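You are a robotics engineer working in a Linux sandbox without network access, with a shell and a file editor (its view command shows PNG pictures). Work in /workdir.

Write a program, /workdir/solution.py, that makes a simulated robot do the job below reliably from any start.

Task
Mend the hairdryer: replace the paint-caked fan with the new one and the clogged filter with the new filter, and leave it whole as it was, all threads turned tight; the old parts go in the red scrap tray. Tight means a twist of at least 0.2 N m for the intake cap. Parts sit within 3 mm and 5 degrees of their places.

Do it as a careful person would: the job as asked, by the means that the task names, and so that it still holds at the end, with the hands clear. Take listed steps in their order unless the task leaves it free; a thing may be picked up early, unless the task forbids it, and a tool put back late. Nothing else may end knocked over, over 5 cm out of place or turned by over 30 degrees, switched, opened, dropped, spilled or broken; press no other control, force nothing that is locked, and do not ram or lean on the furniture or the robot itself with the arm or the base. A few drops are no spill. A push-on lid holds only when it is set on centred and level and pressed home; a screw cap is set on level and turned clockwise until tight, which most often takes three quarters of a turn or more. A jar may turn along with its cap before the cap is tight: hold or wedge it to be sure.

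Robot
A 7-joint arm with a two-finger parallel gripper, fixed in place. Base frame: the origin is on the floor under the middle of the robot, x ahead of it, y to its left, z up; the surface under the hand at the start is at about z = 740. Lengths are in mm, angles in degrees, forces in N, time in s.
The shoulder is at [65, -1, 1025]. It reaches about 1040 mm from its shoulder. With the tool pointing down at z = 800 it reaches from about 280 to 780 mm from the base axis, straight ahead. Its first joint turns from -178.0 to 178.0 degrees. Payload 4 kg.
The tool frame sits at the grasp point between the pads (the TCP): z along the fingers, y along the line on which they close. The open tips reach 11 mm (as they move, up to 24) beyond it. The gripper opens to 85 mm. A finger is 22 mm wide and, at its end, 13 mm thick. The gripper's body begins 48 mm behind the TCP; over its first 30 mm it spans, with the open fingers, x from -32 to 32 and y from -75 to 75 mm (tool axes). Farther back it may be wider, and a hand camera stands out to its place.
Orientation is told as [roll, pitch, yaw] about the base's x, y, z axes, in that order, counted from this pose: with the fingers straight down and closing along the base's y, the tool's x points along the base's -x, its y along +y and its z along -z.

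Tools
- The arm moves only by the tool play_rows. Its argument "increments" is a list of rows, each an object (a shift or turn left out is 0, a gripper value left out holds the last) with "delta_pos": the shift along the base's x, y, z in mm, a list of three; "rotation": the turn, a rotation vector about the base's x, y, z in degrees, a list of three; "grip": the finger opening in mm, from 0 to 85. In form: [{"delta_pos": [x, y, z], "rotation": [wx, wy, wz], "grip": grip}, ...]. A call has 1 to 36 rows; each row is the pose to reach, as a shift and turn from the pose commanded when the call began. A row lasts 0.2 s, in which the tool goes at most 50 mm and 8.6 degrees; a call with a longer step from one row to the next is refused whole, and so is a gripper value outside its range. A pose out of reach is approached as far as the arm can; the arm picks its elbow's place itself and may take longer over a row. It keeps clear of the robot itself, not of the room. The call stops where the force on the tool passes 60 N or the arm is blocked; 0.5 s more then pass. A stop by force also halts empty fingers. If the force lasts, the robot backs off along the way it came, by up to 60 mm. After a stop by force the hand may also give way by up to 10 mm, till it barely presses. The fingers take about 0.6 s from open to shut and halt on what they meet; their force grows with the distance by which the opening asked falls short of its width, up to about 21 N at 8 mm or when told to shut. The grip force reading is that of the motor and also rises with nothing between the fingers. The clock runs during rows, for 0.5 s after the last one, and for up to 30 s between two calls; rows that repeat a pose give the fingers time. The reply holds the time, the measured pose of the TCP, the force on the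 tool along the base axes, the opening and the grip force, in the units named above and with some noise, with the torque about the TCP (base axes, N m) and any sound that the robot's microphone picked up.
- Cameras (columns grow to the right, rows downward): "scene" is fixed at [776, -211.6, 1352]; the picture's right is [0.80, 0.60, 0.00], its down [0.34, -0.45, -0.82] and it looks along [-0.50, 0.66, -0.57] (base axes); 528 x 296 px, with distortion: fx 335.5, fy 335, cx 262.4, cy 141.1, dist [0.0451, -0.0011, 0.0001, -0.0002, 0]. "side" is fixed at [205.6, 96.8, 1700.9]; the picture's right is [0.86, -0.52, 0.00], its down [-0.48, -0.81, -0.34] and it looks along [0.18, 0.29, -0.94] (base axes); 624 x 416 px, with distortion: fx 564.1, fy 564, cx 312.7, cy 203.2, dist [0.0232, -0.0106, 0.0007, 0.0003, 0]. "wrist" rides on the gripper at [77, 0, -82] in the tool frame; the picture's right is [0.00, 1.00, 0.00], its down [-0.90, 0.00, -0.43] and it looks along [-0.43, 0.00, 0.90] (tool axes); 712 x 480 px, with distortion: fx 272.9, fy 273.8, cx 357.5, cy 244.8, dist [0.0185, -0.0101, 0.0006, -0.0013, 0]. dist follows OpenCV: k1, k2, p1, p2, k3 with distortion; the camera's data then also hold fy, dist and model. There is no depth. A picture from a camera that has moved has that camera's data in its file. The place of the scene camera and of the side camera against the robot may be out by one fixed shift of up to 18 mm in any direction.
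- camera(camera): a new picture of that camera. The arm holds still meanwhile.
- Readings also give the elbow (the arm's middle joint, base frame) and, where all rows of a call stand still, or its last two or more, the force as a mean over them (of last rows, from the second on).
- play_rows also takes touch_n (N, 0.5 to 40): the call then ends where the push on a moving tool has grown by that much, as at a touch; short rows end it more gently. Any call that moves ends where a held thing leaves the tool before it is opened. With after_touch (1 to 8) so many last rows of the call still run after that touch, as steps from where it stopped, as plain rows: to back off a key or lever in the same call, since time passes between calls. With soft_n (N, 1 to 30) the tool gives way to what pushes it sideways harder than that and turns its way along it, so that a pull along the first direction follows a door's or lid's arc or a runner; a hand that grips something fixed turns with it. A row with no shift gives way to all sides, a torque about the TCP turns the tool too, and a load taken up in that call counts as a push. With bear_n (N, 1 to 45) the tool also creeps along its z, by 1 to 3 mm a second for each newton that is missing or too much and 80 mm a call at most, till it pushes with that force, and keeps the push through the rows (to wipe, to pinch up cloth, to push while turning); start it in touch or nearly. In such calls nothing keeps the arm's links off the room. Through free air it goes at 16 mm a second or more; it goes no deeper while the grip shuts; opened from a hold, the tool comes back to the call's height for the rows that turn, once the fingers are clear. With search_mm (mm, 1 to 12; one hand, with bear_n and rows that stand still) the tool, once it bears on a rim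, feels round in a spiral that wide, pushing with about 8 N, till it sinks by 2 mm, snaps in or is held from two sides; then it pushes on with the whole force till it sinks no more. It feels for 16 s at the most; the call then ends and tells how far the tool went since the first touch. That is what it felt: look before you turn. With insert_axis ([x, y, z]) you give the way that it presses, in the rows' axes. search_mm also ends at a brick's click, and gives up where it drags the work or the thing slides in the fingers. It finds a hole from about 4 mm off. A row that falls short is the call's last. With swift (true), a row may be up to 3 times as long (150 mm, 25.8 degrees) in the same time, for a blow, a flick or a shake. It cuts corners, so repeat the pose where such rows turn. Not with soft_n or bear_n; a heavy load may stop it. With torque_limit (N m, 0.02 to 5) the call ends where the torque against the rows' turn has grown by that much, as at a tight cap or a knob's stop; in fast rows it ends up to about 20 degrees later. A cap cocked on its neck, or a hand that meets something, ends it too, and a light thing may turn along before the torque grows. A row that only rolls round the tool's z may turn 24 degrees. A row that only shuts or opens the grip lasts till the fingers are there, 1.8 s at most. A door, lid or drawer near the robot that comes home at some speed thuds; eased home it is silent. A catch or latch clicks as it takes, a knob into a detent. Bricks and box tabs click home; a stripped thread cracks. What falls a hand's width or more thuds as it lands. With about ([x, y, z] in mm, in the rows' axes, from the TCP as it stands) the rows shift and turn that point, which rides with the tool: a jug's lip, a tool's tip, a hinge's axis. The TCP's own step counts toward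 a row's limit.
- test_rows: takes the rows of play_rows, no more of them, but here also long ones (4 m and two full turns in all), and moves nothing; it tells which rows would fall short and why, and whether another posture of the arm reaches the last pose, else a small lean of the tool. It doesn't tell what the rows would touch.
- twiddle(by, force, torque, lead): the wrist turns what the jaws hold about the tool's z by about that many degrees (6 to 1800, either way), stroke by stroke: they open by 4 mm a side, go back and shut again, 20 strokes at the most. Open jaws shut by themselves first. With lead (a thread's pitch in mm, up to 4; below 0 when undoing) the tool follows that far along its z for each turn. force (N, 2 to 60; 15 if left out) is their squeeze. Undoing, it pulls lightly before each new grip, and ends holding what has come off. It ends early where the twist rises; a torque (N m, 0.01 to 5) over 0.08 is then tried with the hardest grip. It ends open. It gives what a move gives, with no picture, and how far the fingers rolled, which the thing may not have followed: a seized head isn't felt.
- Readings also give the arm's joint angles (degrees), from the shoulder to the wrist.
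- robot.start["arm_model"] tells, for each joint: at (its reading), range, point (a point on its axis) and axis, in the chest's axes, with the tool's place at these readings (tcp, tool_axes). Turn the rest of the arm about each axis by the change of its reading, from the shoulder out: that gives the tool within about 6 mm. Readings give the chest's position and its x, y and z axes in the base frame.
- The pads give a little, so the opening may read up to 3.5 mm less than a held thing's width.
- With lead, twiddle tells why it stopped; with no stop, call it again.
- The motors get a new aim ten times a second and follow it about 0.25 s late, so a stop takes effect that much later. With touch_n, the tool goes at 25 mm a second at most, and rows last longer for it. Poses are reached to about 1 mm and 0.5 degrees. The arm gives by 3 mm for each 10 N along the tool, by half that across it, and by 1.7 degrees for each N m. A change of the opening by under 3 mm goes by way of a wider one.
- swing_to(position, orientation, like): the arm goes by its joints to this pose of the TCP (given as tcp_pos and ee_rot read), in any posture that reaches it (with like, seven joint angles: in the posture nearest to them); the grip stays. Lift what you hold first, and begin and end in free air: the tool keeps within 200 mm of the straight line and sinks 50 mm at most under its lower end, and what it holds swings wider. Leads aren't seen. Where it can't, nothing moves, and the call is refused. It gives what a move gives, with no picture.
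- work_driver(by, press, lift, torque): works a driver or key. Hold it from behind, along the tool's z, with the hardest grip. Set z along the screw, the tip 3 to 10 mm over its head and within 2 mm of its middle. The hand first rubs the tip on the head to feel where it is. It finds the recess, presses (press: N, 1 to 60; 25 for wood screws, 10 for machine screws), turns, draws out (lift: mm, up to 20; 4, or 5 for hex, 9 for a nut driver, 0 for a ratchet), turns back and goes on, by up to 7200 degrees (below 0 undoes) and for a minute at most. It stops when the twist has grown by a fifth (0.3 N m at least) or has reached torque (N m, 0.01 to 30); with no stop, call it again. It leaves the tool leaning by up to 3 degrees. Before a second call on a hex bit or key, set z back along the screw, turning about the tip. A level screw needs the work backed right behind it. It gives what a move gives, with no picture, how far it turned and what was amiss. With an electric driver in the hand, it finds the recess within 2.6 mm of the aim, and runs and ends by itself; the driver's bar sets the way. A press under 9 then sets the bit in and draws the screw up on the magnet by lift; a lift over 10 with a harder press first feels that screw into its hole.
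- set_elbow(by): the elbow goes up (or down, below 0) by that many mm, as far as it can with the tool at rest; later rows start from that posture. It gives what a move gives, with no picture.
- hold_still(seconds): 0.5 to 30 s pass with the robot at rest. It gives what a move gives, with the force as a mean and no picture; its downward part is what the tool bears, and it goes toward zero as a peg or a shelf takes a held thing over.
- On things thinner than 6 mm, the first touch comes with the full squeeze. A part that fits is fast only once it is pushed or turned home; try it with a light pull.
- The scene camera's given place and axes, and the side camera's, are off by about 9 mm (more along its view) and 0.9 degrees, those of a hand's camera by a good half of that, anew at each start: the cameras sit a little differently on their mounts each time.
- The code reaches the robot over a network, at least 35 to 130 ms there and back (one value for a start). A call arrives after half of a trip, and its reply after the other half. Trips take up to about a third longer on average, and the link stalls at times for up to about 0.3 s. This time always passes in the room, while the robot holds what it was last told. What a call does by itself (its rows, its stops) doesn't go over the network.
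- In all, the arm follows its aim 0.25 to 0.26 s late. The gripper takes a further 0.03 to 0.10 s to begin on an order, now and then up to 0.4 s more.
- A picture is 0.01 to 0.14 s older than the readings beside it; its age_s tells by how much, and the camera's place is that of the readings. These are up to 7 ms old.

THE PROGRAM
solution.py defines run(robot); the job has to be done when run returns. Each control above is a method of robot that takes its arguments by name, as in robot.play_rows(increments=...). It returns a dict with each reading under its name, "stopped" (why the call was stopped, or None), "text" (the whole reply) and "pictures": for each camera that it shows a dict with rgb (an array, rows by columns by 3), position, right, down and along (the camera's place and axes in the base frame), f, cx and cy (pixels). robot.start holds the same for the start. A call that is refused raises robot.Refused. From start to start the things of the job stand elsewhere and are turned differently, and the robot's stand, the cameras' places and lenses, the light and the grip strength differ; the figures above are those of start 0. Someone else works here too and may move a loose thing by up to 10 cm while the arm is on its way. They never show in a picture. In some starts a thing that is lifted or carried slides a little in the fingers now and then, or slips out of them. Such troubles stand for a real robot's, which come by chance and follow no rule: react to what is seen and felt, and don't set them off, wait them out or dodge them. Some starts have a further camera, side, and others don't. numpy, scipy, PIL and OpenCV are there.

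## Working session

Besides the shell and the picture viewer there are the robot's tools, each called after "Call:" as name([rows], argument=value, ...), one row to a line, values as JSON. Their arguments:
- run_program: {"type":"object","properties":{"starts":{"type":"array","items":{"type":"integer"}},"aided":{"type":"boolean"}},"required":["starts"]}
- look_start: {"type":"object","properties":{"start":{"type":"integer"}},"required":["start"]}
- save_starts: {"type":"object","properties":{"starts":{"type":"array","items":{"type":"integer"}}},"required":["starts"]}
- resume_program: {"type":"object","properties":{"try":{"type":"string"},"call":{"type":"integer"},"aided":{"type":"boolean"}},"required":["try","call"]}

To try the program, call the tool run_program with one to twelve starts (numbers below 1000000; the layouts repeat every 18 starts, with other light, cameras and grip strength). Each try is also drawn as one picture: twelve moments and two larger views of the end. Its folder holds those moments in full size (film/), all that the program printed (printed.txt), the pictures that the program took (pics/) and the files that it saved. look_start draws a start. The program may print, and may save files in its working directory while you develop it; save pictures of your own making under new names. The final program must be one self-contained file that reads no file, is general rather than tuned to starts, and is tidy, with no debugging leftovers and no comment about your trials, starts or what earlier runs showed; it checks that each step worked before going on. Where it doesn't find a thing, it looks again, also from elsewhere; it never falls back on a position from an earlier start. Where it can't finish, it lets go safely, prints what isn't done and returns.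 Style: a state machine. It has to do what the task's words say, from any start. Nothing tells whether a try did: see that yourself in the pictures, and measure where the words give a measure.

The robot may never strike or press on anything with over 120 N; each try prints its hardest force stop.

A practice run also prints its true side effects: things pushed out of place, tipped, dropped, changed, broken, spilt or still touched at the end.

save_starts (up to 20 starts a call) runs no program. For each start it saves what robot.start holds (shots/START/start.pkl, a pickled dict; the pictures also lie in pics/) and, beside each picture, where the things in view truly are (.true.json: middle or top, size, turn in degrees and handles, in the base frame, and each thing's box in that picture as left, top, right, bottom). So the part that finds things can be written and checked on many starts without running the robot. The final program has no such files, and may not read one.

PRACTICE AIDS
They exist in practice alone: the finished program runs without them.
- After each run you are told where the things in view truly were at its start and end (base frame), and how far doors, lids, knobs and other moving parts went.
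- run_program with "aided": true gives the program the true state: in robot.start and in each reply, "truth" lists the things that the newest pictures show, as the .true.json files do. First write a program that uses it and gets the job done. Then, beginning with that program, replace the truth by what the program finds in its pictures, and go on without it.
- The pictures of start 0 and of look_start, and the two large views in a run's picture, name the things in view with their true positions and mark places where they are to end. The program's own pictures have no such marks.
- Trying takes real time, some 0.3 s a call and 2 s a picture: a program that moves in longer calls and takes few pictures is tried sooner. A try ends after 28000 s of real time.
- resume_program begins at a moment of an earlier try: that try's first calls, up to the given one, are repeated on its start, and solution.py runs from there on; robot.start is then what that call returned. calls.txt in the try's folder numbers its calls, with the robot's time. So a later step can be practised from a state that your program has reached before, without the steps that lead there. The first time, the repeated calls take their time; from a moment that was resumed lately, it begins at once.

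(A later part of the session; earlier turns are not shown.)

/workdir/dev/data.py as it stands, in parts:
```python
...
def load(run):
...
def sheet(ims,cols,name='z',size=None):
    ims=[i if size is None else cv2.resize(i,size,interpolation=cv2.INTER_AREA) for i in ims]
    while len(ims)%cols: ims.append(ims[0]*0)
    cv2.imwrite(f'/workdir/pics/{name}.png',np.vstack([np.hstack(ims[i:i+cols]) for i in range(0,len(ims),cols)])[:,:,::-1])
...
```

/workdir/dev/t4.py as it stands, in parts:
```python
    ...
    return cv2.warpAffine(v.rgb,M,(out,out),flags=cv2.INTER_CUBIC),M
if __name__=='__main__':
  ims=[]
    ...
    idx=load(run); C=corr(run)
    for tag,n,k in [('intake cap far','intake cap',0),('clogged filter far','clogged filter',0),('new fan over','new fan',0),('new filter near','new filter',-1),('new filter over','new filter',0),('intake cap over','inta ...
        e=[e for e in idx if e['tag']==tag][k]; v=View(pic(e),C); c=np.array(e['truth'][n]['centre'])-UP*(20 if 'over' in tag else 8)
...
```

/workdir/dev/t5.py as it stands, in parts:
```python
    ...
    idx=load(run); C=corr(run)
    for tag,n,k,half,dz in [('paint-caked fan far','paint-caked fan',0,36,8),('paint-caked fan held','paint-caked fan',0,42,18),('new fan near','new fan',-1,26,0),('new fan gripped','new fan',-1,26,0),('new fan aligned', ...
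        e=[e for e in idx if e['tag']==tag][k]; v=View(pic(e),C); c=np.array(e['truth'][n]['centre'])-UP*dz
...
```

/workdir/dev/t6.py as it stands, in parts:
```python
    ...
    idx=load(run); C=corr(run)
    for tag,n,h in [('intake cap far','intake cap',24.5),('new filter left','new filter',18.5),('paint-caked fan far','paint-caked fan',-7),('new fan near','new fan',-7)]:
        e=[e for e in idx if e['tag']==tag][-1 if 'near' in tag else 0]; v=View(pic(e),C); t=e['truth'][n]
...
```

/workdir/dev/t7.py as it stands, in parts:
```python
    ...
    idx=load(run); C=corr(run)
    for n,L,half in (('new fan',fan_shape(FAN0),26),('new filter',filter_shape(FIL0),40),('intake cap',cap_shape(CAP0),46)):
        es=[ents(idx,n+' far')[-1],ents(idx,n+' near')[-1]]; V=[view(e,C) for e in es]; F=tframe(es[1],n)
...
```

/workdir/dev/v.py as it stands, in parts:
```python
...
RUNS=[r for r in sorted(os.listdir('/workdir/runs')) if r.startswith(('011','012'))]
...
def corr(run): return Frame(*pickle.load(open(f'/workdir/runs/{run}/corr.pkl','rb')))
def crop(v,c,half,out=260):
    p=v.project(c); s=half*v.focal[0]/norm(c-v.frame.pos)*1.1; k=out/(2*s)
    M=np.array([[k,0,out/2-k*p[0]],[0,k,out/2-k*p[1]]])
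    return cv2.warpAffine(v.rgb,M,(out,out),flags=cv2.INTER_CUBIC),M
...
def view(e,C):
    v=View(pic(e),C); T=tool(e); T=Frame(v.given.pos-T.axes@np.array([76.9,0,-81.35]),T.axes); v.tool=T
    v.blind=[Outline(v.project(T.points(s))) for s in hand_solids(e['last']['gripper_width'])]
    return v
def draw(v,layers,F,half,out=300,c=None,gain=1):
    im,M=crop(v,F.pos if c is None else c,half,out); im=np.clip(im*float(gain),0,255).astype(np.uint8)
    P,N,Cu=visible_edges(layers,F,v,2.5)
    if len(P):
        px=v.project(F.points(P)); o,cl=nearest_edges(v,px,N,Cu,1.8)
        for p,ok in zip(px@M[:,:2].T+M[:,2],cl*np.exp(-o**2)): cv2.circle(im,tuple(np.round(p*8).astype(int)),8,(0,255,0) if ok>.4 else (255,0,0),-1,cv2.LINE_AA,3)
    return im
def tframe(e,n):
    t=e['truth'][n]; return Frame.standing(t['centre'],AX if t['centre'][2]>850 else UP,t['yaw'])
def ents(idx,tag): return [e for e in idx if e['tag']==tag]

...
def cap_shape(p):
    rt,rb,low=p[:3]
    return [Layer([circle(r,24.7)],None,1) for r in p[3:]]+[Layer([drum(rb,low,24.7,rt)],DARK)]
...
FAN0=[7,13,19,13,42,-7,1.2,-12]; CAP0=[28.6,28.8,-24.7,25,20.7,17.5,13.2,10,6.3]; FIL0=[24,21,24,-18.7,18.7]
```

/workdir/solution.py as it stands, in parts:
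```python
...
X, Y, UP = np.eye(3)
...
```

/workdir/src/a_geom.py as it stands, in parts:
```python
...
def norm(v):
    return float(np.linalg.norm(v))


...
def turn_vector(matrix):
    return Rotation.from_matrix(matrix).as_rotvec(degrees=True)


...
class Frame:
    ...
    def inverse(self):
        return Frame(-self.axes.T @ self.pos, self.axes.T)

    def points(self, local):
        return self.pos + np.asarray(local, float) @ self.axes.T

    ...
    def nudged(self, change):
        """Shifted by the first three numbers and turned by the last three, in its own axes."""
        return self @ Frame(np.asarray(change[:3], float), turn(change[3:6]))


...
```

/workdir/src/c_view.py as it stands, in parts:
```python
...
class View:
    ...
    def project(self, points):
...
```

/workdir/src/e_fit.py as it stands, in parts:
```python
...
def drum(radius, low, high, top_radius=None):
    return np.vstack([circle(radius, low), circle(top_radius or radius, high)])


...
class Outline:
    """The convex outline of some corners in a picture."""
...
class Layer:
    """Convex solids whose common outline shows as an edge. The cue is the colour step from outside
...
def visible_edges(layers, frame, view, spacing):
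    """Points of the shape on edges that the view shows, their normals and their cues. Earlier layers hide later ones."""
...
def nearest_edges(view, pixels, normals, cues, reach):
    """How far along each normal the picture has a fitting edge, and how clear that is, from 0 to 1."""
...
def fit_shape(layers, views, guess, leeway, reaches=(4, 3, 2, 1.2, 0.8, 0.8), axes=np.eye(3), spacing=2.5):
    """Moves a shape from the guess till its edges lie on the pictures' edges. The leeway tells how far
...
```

View /workdir/pics/z.png

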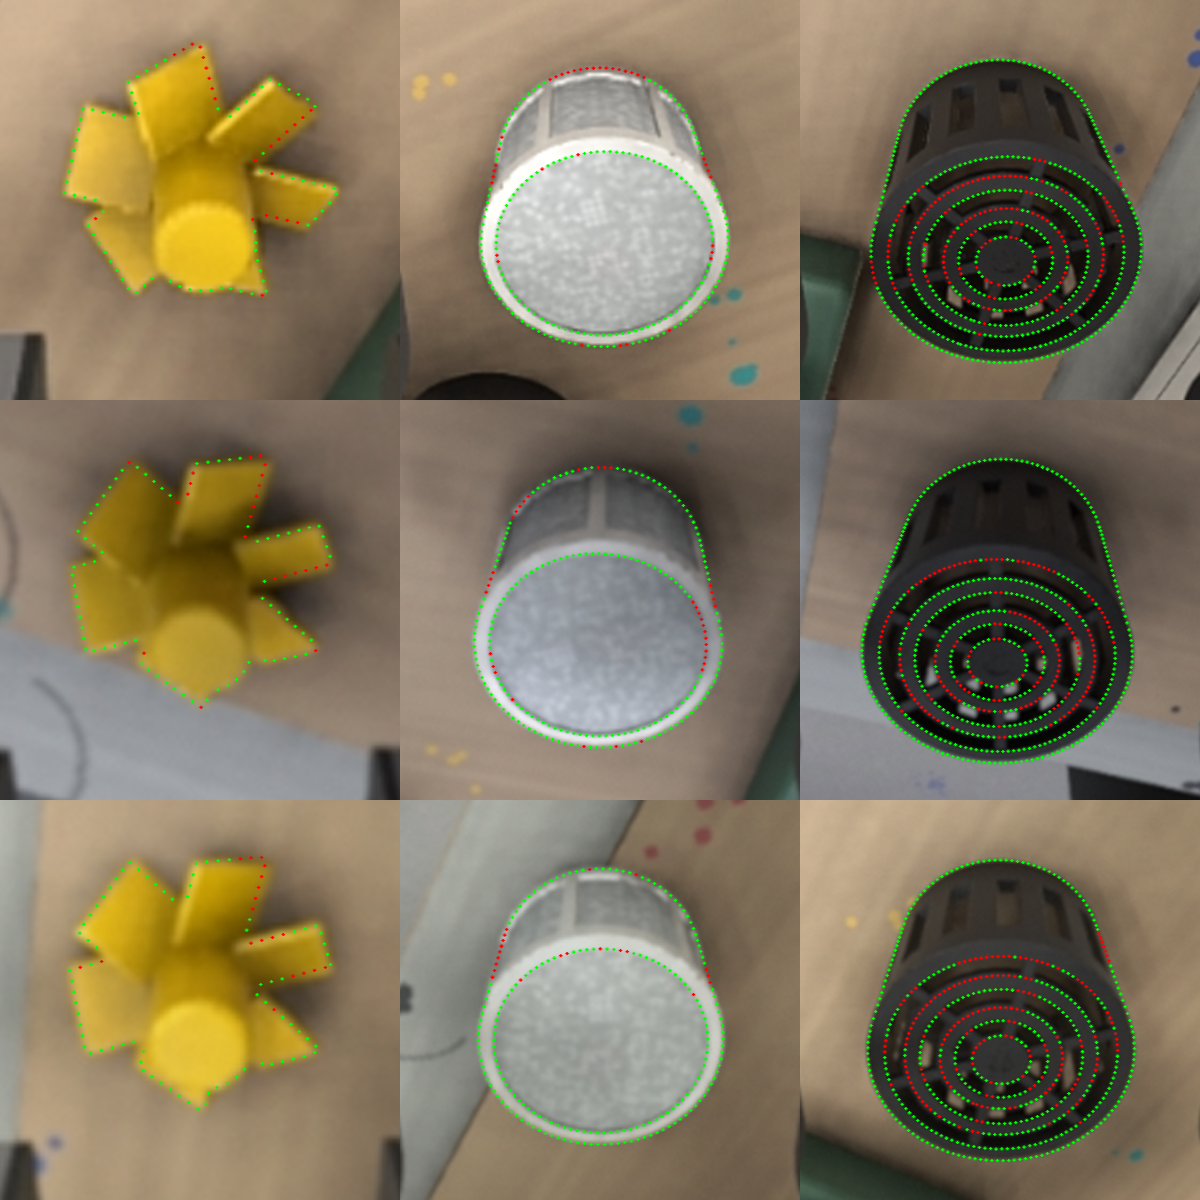

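```bash
cd /workdir/dev && cat > shapefit.py <<'E'
from v import *
def sd(o,px): return np.max(px@o.normals.T-np.sum(o.corners[:-1]*o.normals,1),1)
def obs(L,F,V):
    out=[]
    for v in V:
        for k,l in enumerate(L):
            if not l.shows: continue
            LL=[Layer(m.solids,m.cue,m.marking,j==k) for j,m in enumerate(L[:k+1])]
            P,N,C=visible_edges(LL,F,v,3.)
            if not len(P): continue
            px=v.project(F.points(P)); o,cl=nearest_edges(v,px,N,C,2.0); ok=cl>.5
            out.append((v,k,(px+o[:,None]*N)[ok]))
    return out
def res(L,F,O): return np.concatenate([np.min([sd(Outline(v.project(F.points(s))),px) for s in L[k].solids],0) for v,k,px in O])
def solve(make,p0,inst,leeway=[3,3,3,3,3,8],its=4,sig=2.):
    p=np.array(p0,float); Fs=[F for F,V in inst]
    for it in range(its):
        L=make(p); Ls=[make(p+.02*d) for d in np.eye(len(p))]; H=np.eye(len(p))/sig**2*20; g=(p0-p)/sig**2*20; sc=[]; rr=[]
        for i,(F0,V) in enumerate(inst):
            f=fit_shape(L,V,Fs[i],leeway,reaches=(2,1.2,.8,.8) if it==0 else (.8,.8)); Fs[i]=F=f.frame; sc.append(f.score)
            O=obs(L,F,V); r=res(L,F,O); w=1/(1+(r/.4)**2); rr.append(r)
            A=np.array([(res(l,F,O)-r)/.02 for l in Ls]).T; B=np.array([(res(L,F.nudged(.02*d),O)-r)/.02 for d in np.eye(6)]).T
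            S=np.linalg.solve(B.T*w@B+np.diag(1/np.square(leeway)),B.T*w@np.c_[A,r]); M=np.c_[A,r]-B@S
            H+=M[:,:-1].T*w@M[:,:-1]; g-=M[:,:-1].T*w@M[:,-1]
        p=p+np.linalg.solve(H,g); print(it,p,'score',np.mean(sc).round(3),np.min(sc).round(2),'mad',np.median(np.abs(np.concatenate(rr))).round(3),flush=True)
    return p,Fs
def still(idx,C,n,tags):
    ref=ents(idx,tags[0])[-1]; c=ref['truth'][n]['centre']
    es=[e for e in idx if e['tag'] in tags and n in e['truth'] and norm(np.subtract(e['truth'][n]['centre'],c))<.5]
    return ref,[view(e,C) for e in es]
def world(n,tags,runs=RUNS):
    out=[]
    for run in runs:
        idx=load(run); C=corr(run)
        if not ents(idx,tags[0]): continue
        e,V=still(idx,C,n,tags)
        if e['truth'][n]['tilt']>3: continue
        out.append((tframe(e,n),V))
    return out
if __name__=='__main__':
    k=sys.argv[1]
    if k=='fan': inst=world('new fan',['new fan near','new fan far','new fan gripped','calib']); p,Fs=solve(fan_shape,FAN0,inst,sig=np.array([2,.001,2,2,10,2,1,2.]),its=6)
    if k=='filter': inst=world('new filter',['new filter near','new filter far','new filter gripped','calib']); p,Fs=solve(filter_shape,FIL0,inst,its=5)
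    if k=='cap': inst=world('intake cap',['calib','intake cap far'],RUNS[::2])+world('intake cap',['intake cap near','intake cap far','intake cap gripped'],RUNS[1::2]); p,Fs=solve(cap_shape,CAP0,inst)
    for (F,V),G in zip(inst,Fs): print(len(V),G.pos-F.pos,turn_vector((F.inverse()@G).axes))
E
export OMP_NUM_THREADS=1; python shapefit.py fan > /tmp/a.txt 2>&1 & OMP_NUM_THREADS=1 python shapefit.py filter; wait; cat /tmp/a.txt;  OMP_NUM_THREADS=1 python shapefit.py cap
```

```text
0 [ 24.09  21.19  24.01 -18.04  19.05] score 0.592 0.48 mad 0.372
1 [ 24.1   21.27  24.03 -17.7   19.07] score 0.632 0.51 mad 0.29
2 [ 24.1   21.31  24.04 -17.47  19.04] score 0.65 0.52 mad 0.258
3 [ 24.09  21.32  24.05 -17.33  19.03] score 0.655 0.53 mad 0.256
4 [ 24.09  21.33  24.05 -17.28  19.03] score 0.657 0.53 mad 0.255
6 [ 0.82  0.04 -0.07] [-0.63  0.69 -0.34]
6 [-0.51  0.8   0.45] [0.57 0.33 1.44]
6 [-0.09  0.42 -0.41] [ 0.2  -0.62  1.83]
6 [-1.05 -0.68  0.13] [-0.17 -0.55  0.97]
7 [-0.72  0.21  1.26] [-0.27 -0.14  3.69]
6 [ 0.54  0.91 -0.37] [0.08 0.34 1.13]
7 [-1.44  0.69 -0.3 ] [ 0.06 -0.39  0.03]
6 [-0.2   1.05  0.52] [-0.01 -0.05 -2.46]
4 [-0.7  -0.42  0.28] [ 0.44  0.38 -0.53]
7 [-1.05 -0.12 -0.02] [0.32 0.09 1.67]
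7 [-0.28 -1.37 -0.73] [ 0.25 -0.01  2.1 ]
6 [-0.93 -0.7   0.2 ] [ 0.11 -0.1  -0.23]
6 [ 0.16  0.99 -0.07] [-0.87  0.    2.48]
0 [  7.01  13.    18.97  13.2   38.78  -6.87   1.12 -12.03] score 0.757 0.7 mad 0.344
1 [  6.98  13.    18.95  13.3   37.41  -6.83   1.13 -12.01] score 0.84 0.79 mad 0.256
2 [  6.99  13.    18.95  13.36  36.7   -6.78   1.12 -12.01] score 0.87 0.81 mad 0.234
3 [  6.97  13.    18.95  13.4   36.34  -6.79   1.12 -12.  ] score 0.879 0.8 mad 0.223
4 [  6.97  13.    18.95  13.42  36.17  -6.79   1.12 -12.  ] score 0.882 0.8 mad 0.218
5 [  6.96  13.    18.94  13.43  36.12  -6.79   1.13 -12.  ] score 0.883 0.8 mad 0.218
7 [ 0.41 -0.39 -1.32] [0.33 0.17 0.28]
7 [-0.74  0.29 -0.55] [0.47 0.04 0.5 ]
7 [ 0.64  0.42 -1.29] [-0.26  0.45  0.28]
7 [ 1.1   0.17 -0.93] [-0.92  0.22  0.33]
7 [-0.83  0.57 -1.98] [-0.17  0.12  0.58]
6 [-0.63  0.38 -0.24] [0.1  0.54 0.23]
7 [-1.08 -1.08 -0.98] [ 0.2  -0.78  1.03]
7 [-0.92 -0.16 -1.87] [ 0.53 -0.06 -0.16]
7 [-0.4  -1.27 -0.74] [ 0.43 -0.33 -0.48]
6 [-0.58 -1.1  -1.02] [-0.03 -0.02  0.06]
7 [-0.16  0.75 -1.13] [0.73 0.65 0.3 ]
0 [ 28.73  28.75 -24.29  25.07  20.95  17.68  13.45  10.19   6.27] score 0.576 0.36 mad 0.502
1 [ 28.79  28.73 -24.1   25.11  21.09  17.8   13.58  10.3    6.26] score 0.649 0.39 mad 0.387
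2 [ 28.83  28.72 -24.06  25.13  21.17  17.86  13.66  10.36   6.26] score 0.69 0.41 mad 0.338
3 [ 28.86  28.71 -24.05  25.15  21.22  17.9   13.7   10.4    6.26] score 0.706 0.43 mad 0.322
5 [ 0.53  0.15 -0.94] [-0.14 -0.64  0.19]
5 [ 0.6   0.02 -1.93] [-0.31 -0.52  0.55]
5 [ 1.14  0.17 -1.62] [ 0.04 -0.54  2.52]
5 [-0.23  1.18 -1.35] [-0.16 -0.32 -0.17]
5 [ 0.26  1.24 -1.05] [ 0.07 -0.29 -1.05]
5 [-1.02 -0.41 -0.94] [-0.08 -0.35  2.64]
5 [-0.95 -0.55 -0.89] [ 0.1  -0.51 -1.05]
2 [-0.68  0.33  0.42] [-0.03 -0.13 -2.44]
3 [-0.45 -0.85 -0.17] [-0.24  0.02 -2.01]
3 [-1.28 -0.43 -0.84] [-1.44  0.8   0.86]
3 [-0.75  0.93 -0.87] [ 0.1   0.   -4.42]
2 [-0.23 -1.19 -0.18] [ 0.2  -0.03  1.75]
3 [-0.82 -0.61 -0.7 ] [-0.24  0.26  2.17]
3 [ 0.    1.26 -0.24] [ 0.09 -0.33 -0.79]
```

```bash
cd /workdir/dev && cat > t7.py <<'E'
from v import *
ims=[]
for run in ('012_start3','012_start2','012_start8'):
    idx=load(run); C=corr(run); F=tframe(idx[1],'intake cap')
    for tag in ('paint-caked fan held','paint-caked fan over','new fan far','new fan over'):
        v=view(ents(idx,tag)[0],C); im=crop(v,F.pos-UP*28,42,390)[0]
        ims.append((255*(im/255)**.75).astype(np.uint8))
sheet(ims,4)
E
OMP_NUM_THREADS=1 python t7.py
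```

```text
(no output)
```

View /workdir/pics/z.png

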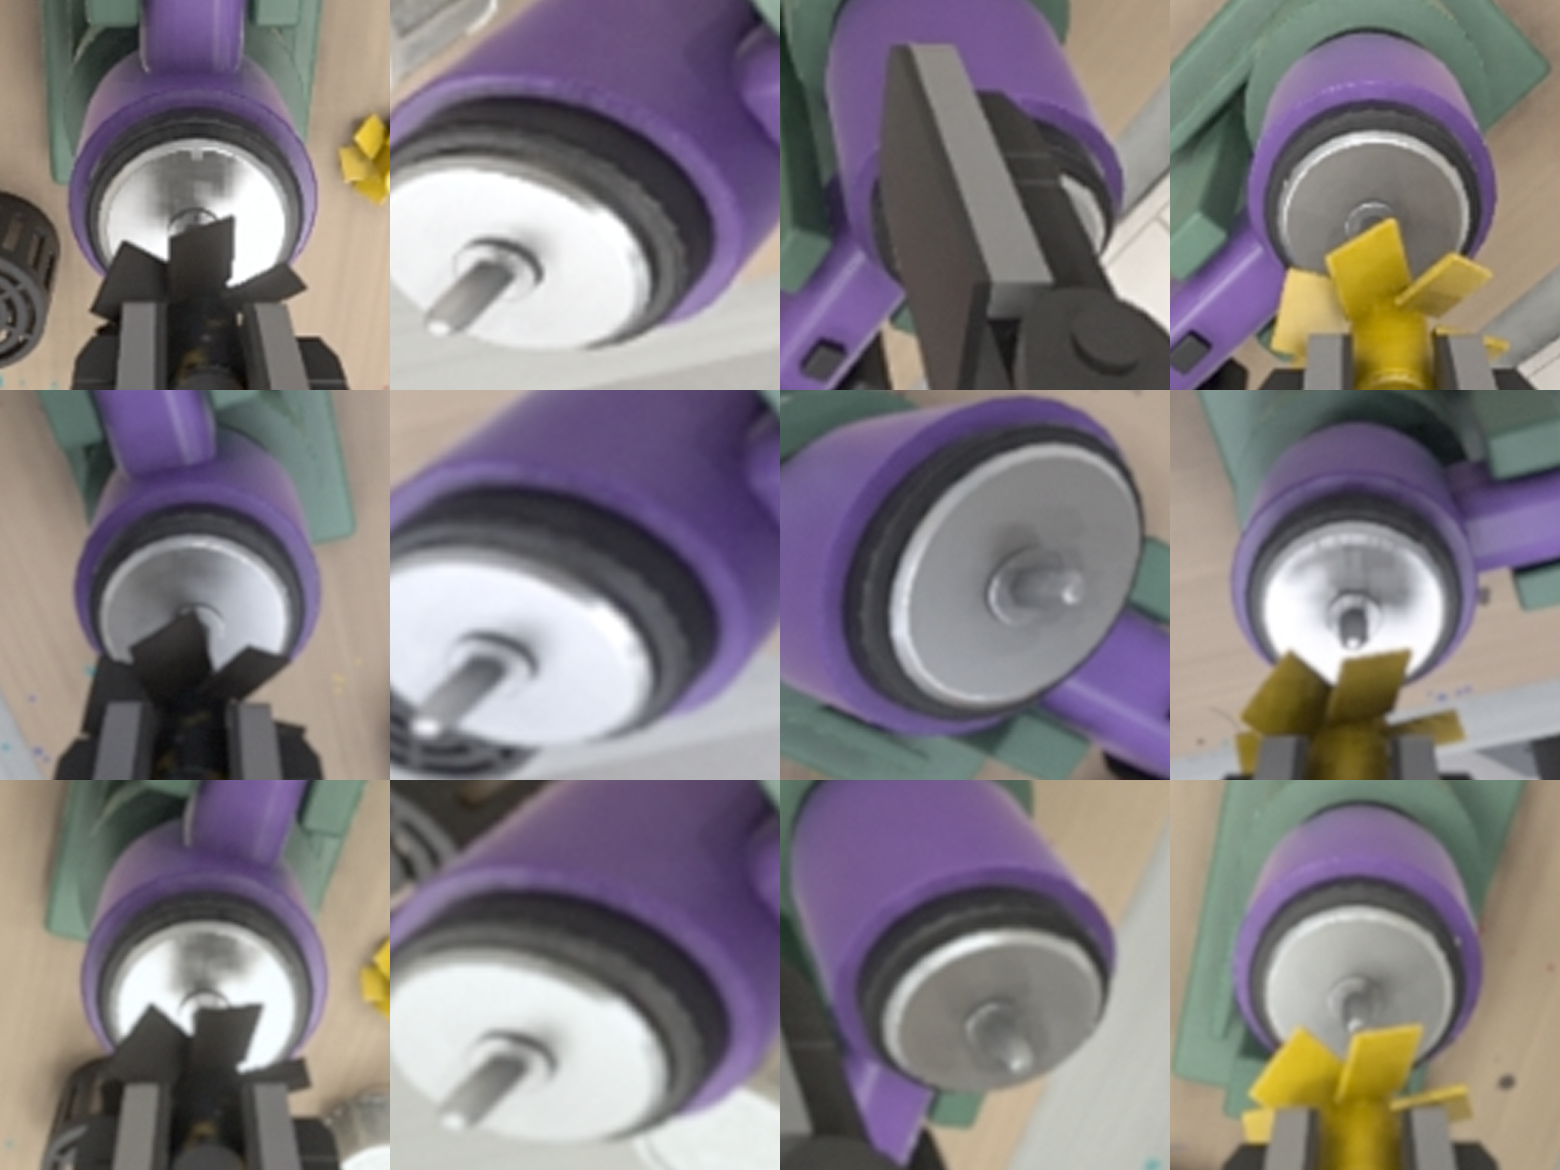

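```bash
cd /workdir/dev && cat >> v.py <<'E'
FAN0=[7,13,19,13.4,36,-6.8,1.1,-12]; FIL0=[24.1,21.3,24.05,-17.4,18.8]; CAP0=[28.85,28.75,-24.1,25.15,21.25,17.9,13.7,10.4,6.25]
def seat_shape(p):
    rp,hp,rn,hn,rb,hs,low,hw,hh,hz,rl=p
    a=np.linspace(0,2*np.pi,16,endpoint=False); sec=np.c_[0*a,hw*np.sign(np.cos(a))*np.abs(np.cos(a))**.6,hz+hh*np.sign(np.sin(a))*np.abs(np.sin(a))**.6]
    return [Layer([drum(rp,hn,hp)],LIGHT),Layer([drum(rn,hs,hn)],(-.45,.4,-.75)),Layer([drum(rl,low,hs,rb),np.vstack([sec+X*20,sec+X*85])],PUR)]
SEAT0=[21,-12.6,25.5,-16.6,29.5,-24.3,-85,13,16,-54,29.5]
def with_part(v,L,F):
    v.blind=v.blind+[Outline(v.project(F.points(s*1.12))) for l in L if not l.marking for s in l.solids]; return v
E
cat > t7.py <<'E'
from shapefit import *
inst=[]
for run in RUNS:
    if run in('011_start1','011_start16'): continue
    idx=load(run); C=corr(run); F=fit_shape(cap_shape(CAP0),[view(e,C) for e in idx[1:6]],tframe(idx[1],'intake cap'),[3,3,3,3,3,.01]).frame
    V=[]
    for tag in ('paint-caked fan held','paint-caked fan over','paint-caked fan left','new fan far','new fan over'):
        e=ents(idx,tag)[0]; v=view(e,C); n=tag.rsplit(' ',1)[0]
        if tag.endswith(('held','over')): with_part(v,[Layer([drum(20,-13,0),drum(8,0,13)])],tframe(e,n))
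        V.append(v)
    inst.append((F,V))
p,Fs=solve(seat_shape,SEAT0,inst,sig=np.array([2,2,2,2,2,.001,10,3,3,3,2.]),its=6)
for (F,V),G in zip(inst,Fs): print(len(V),G.pos-F.pos,turn_vector((F.inverse()@G).axes))
sheet([draw(v,seat_shape(p),G,70,390,G.pos-UP*40) for (F,V),G in list(zip(inst,Fs))[2:5] for v in (V[0],V[1],V[3],V[4])],4)
E
OMP_NUM_THREADS=1 python t7.py
```

```text
0 [ 20.86 -12.85  25.2  -16.7   29.25 -24.3  -84.18  12.61  16.66 -53.72  29.14] score 0.315 0.26 mad 0.783
1 [ 20.72 -12.93  24.95 -16.7   29.12 -24.3  -83.98  12.37  17.03 -53.39  28.84] score 0.394 0.35 mad 0.611
2 [ 20.54 -12.98  24.73 -16.66  29.04 -24.3  -83.51  12.19  17.31 -53.08  28.62] score 0.445 0.39 mad 0.515
3 [ 20.38 -12.99  24.59 -16.54  29.01 -24.3  -83.12  12.06  17.53 -52.82  28.47] score 0.502 0.4 mad 0.41
4 [ 20.26 -12.95  24.53 -16.45  29.   -24.3  -82.53  11.99  17.69 -52.64  28.4 ] score 0.547 0.44 mad 0.344
5 [ 20.18 -12.91  24.51 -16.4   28.99 -24.3  -81.09  11.95  17.77 -52.54  28.37] score 0.568 0.48 mad 0.322
5 [-0.05 -0.48  0.55] [-0.03  0.26  0.75]
5 [ 1.04 -0.1   0.57] [-0.45  0.34  0.18]
5 [ 0.23 -0.33  1.18] [-0.35  0.18  0.5 ]
5 [ 0.39 -0.53  1.14] [-0.22 -0.03  0.34]
5 [ 0.82 -0.8   0.66] [-0.   -0.24  1.04]
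5 [1.02 0.57 0.4 ] [-0.98  0.57 -0.19]
5 [ 0.21 -0.59  0.96] [-0.04  0.19  0.46]
5 [ 0.08 -0.09  0.45] [-0.3  -0.88  0.43]
5 [ 0.71 -0.08  0.21] [-0.37  0.29  0.43]
5 [ 0.19 -0.46  0.18] [-0.21 -0.26  0.53]
5 [-0.82 -1.18  0.81] [0.14 0.23 0.9 ]
5 [-0.85 -0.91  0.95] [0.44 0.08 0.78]
```

View /workdir/pics/z.png

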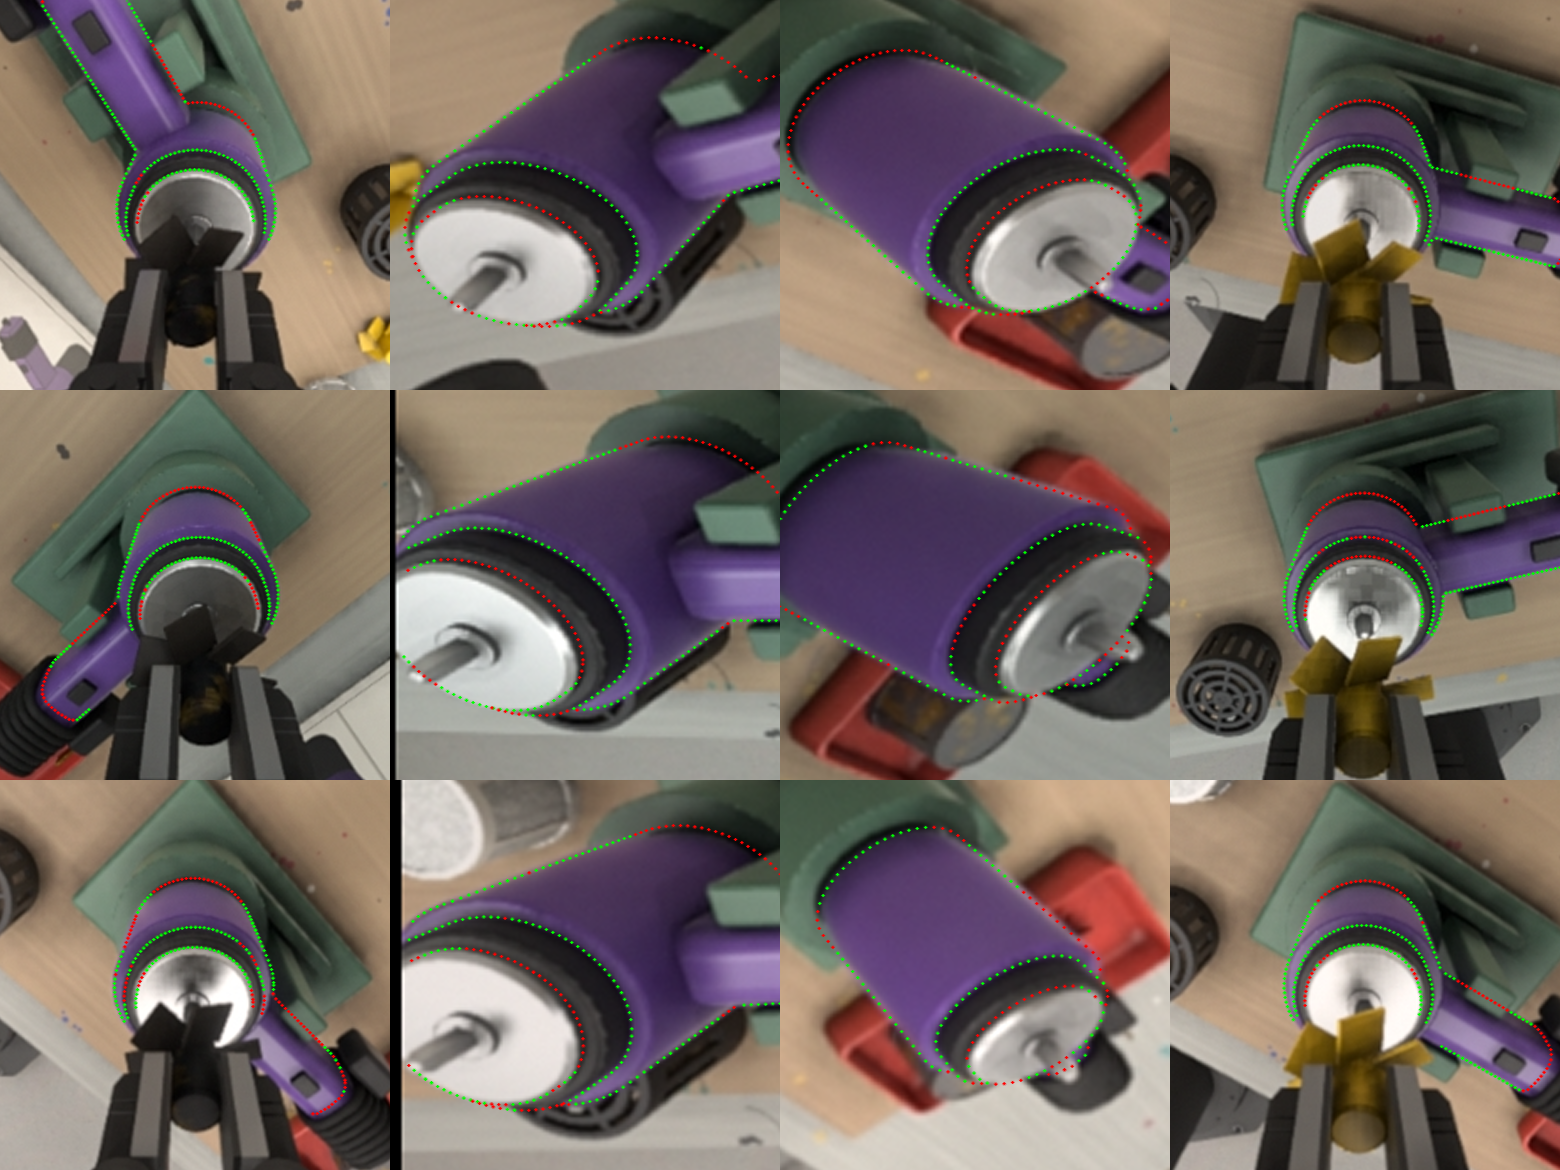

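```bash
cd /workdir/dev && sed -i 's/^SEAT0=.*/SEAT0=[19.6,-13,24.5,-16.2,29,-24.3,-77,12,15.5,-51,28.7]/; s/sec+X\*85/sec+X*80/' v.py && sed -i 's/its=6/its=9/' t7.py && OMP_NUM_THREADS=1 python t7.py
```

```text
0 [ 19.71 -12.81  24.47 -16.11  29.   -24.3  -77.22  11.95  16.47 -51.41  28.5 ] score 0.567 0.49 mad 0.391
1 [ 19.8  -12.74  24.45 -16.07  29.   -24.3  -77.31  11.92  17.02 -51.66  28.38] score 0.586 0.51 mad 0.374
2 [ 19.87 -12.73  24.45 -16.07  29.   -24.3  -77.35  11.9   17.28 -51.77  28.3 ] score 0.596 0.52 mad 0.355
3 [ 19.92 -12.74  24.45 -16.09  29.   -24.3  -77.37  11.89  17.43 -51.81  28.25] score 0.601 0.52 mad 0.348
4 [ 19.95 -12.75  24.45 -16.12  29.   -24.3  -77.38  11.88  17.5  -51.82  28.21] score 0.604 0.52 mad 0.345
5 [ 19.97 -12.76  24.46 -16.15  29.01 -24.3  -77.36  11.88  17.54 -51.84  28.19] score 0.606 0.52 mad 0.345
6 [ 19.99 -12.77  24.46 -16.18  29.01 -24.3  -77.34  11.87  17.56 -51.84  28.16] score 0.607 0.52 mad 0.344
7 [ 20.   -12.78  24.46 -16.2   29.01 -24.3  -77.3   11.87  17.57 -51.84  28.14] score 0.608 0.52 mad 0.341
8 [ 20.01 -12.78  24.46 -16.21  29.01 -24.3  -77.24  11.87  17.58 -51.85  28.13] score 0.608 0.52 mad 0.341
5 [-0.04 -0.51  0.33] [-0.02  0.51  0.78]
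5 [ 1.15 -0.16  0.42] [-0.56  0.69  0.22]
5 [ 0.42 -0.49  1.1 ] [-0.4   0.73  0.52]
5 [ 0.05 -0.78  1.14] [ 0.59 -0.18  0.31]
5 [ 0.89 -0.57  0.56] [-0.34 -0.48  1.36]
5 [1.1  0.53 0.31] [-1.12  0.75 -0.1 ]
5 [ 0.15 -0.74  0.81] [0.22 0.3  0.38]
5 [ 0.11 -0.35  0.24] [-0.17  0.03  0.61]
5 [ 0.83 -0.16  0.13] [-0.47  0.56  0.51]
5 [ 0.34 -0.53  0.07] [-0.34  0.03  0.68]
5 [-0.86 -1.24  0.64] [0.23 0.25 0.8 ]
5 [-0.74 -1.07  0.8 ] [0.63 0.46 0.71]
```

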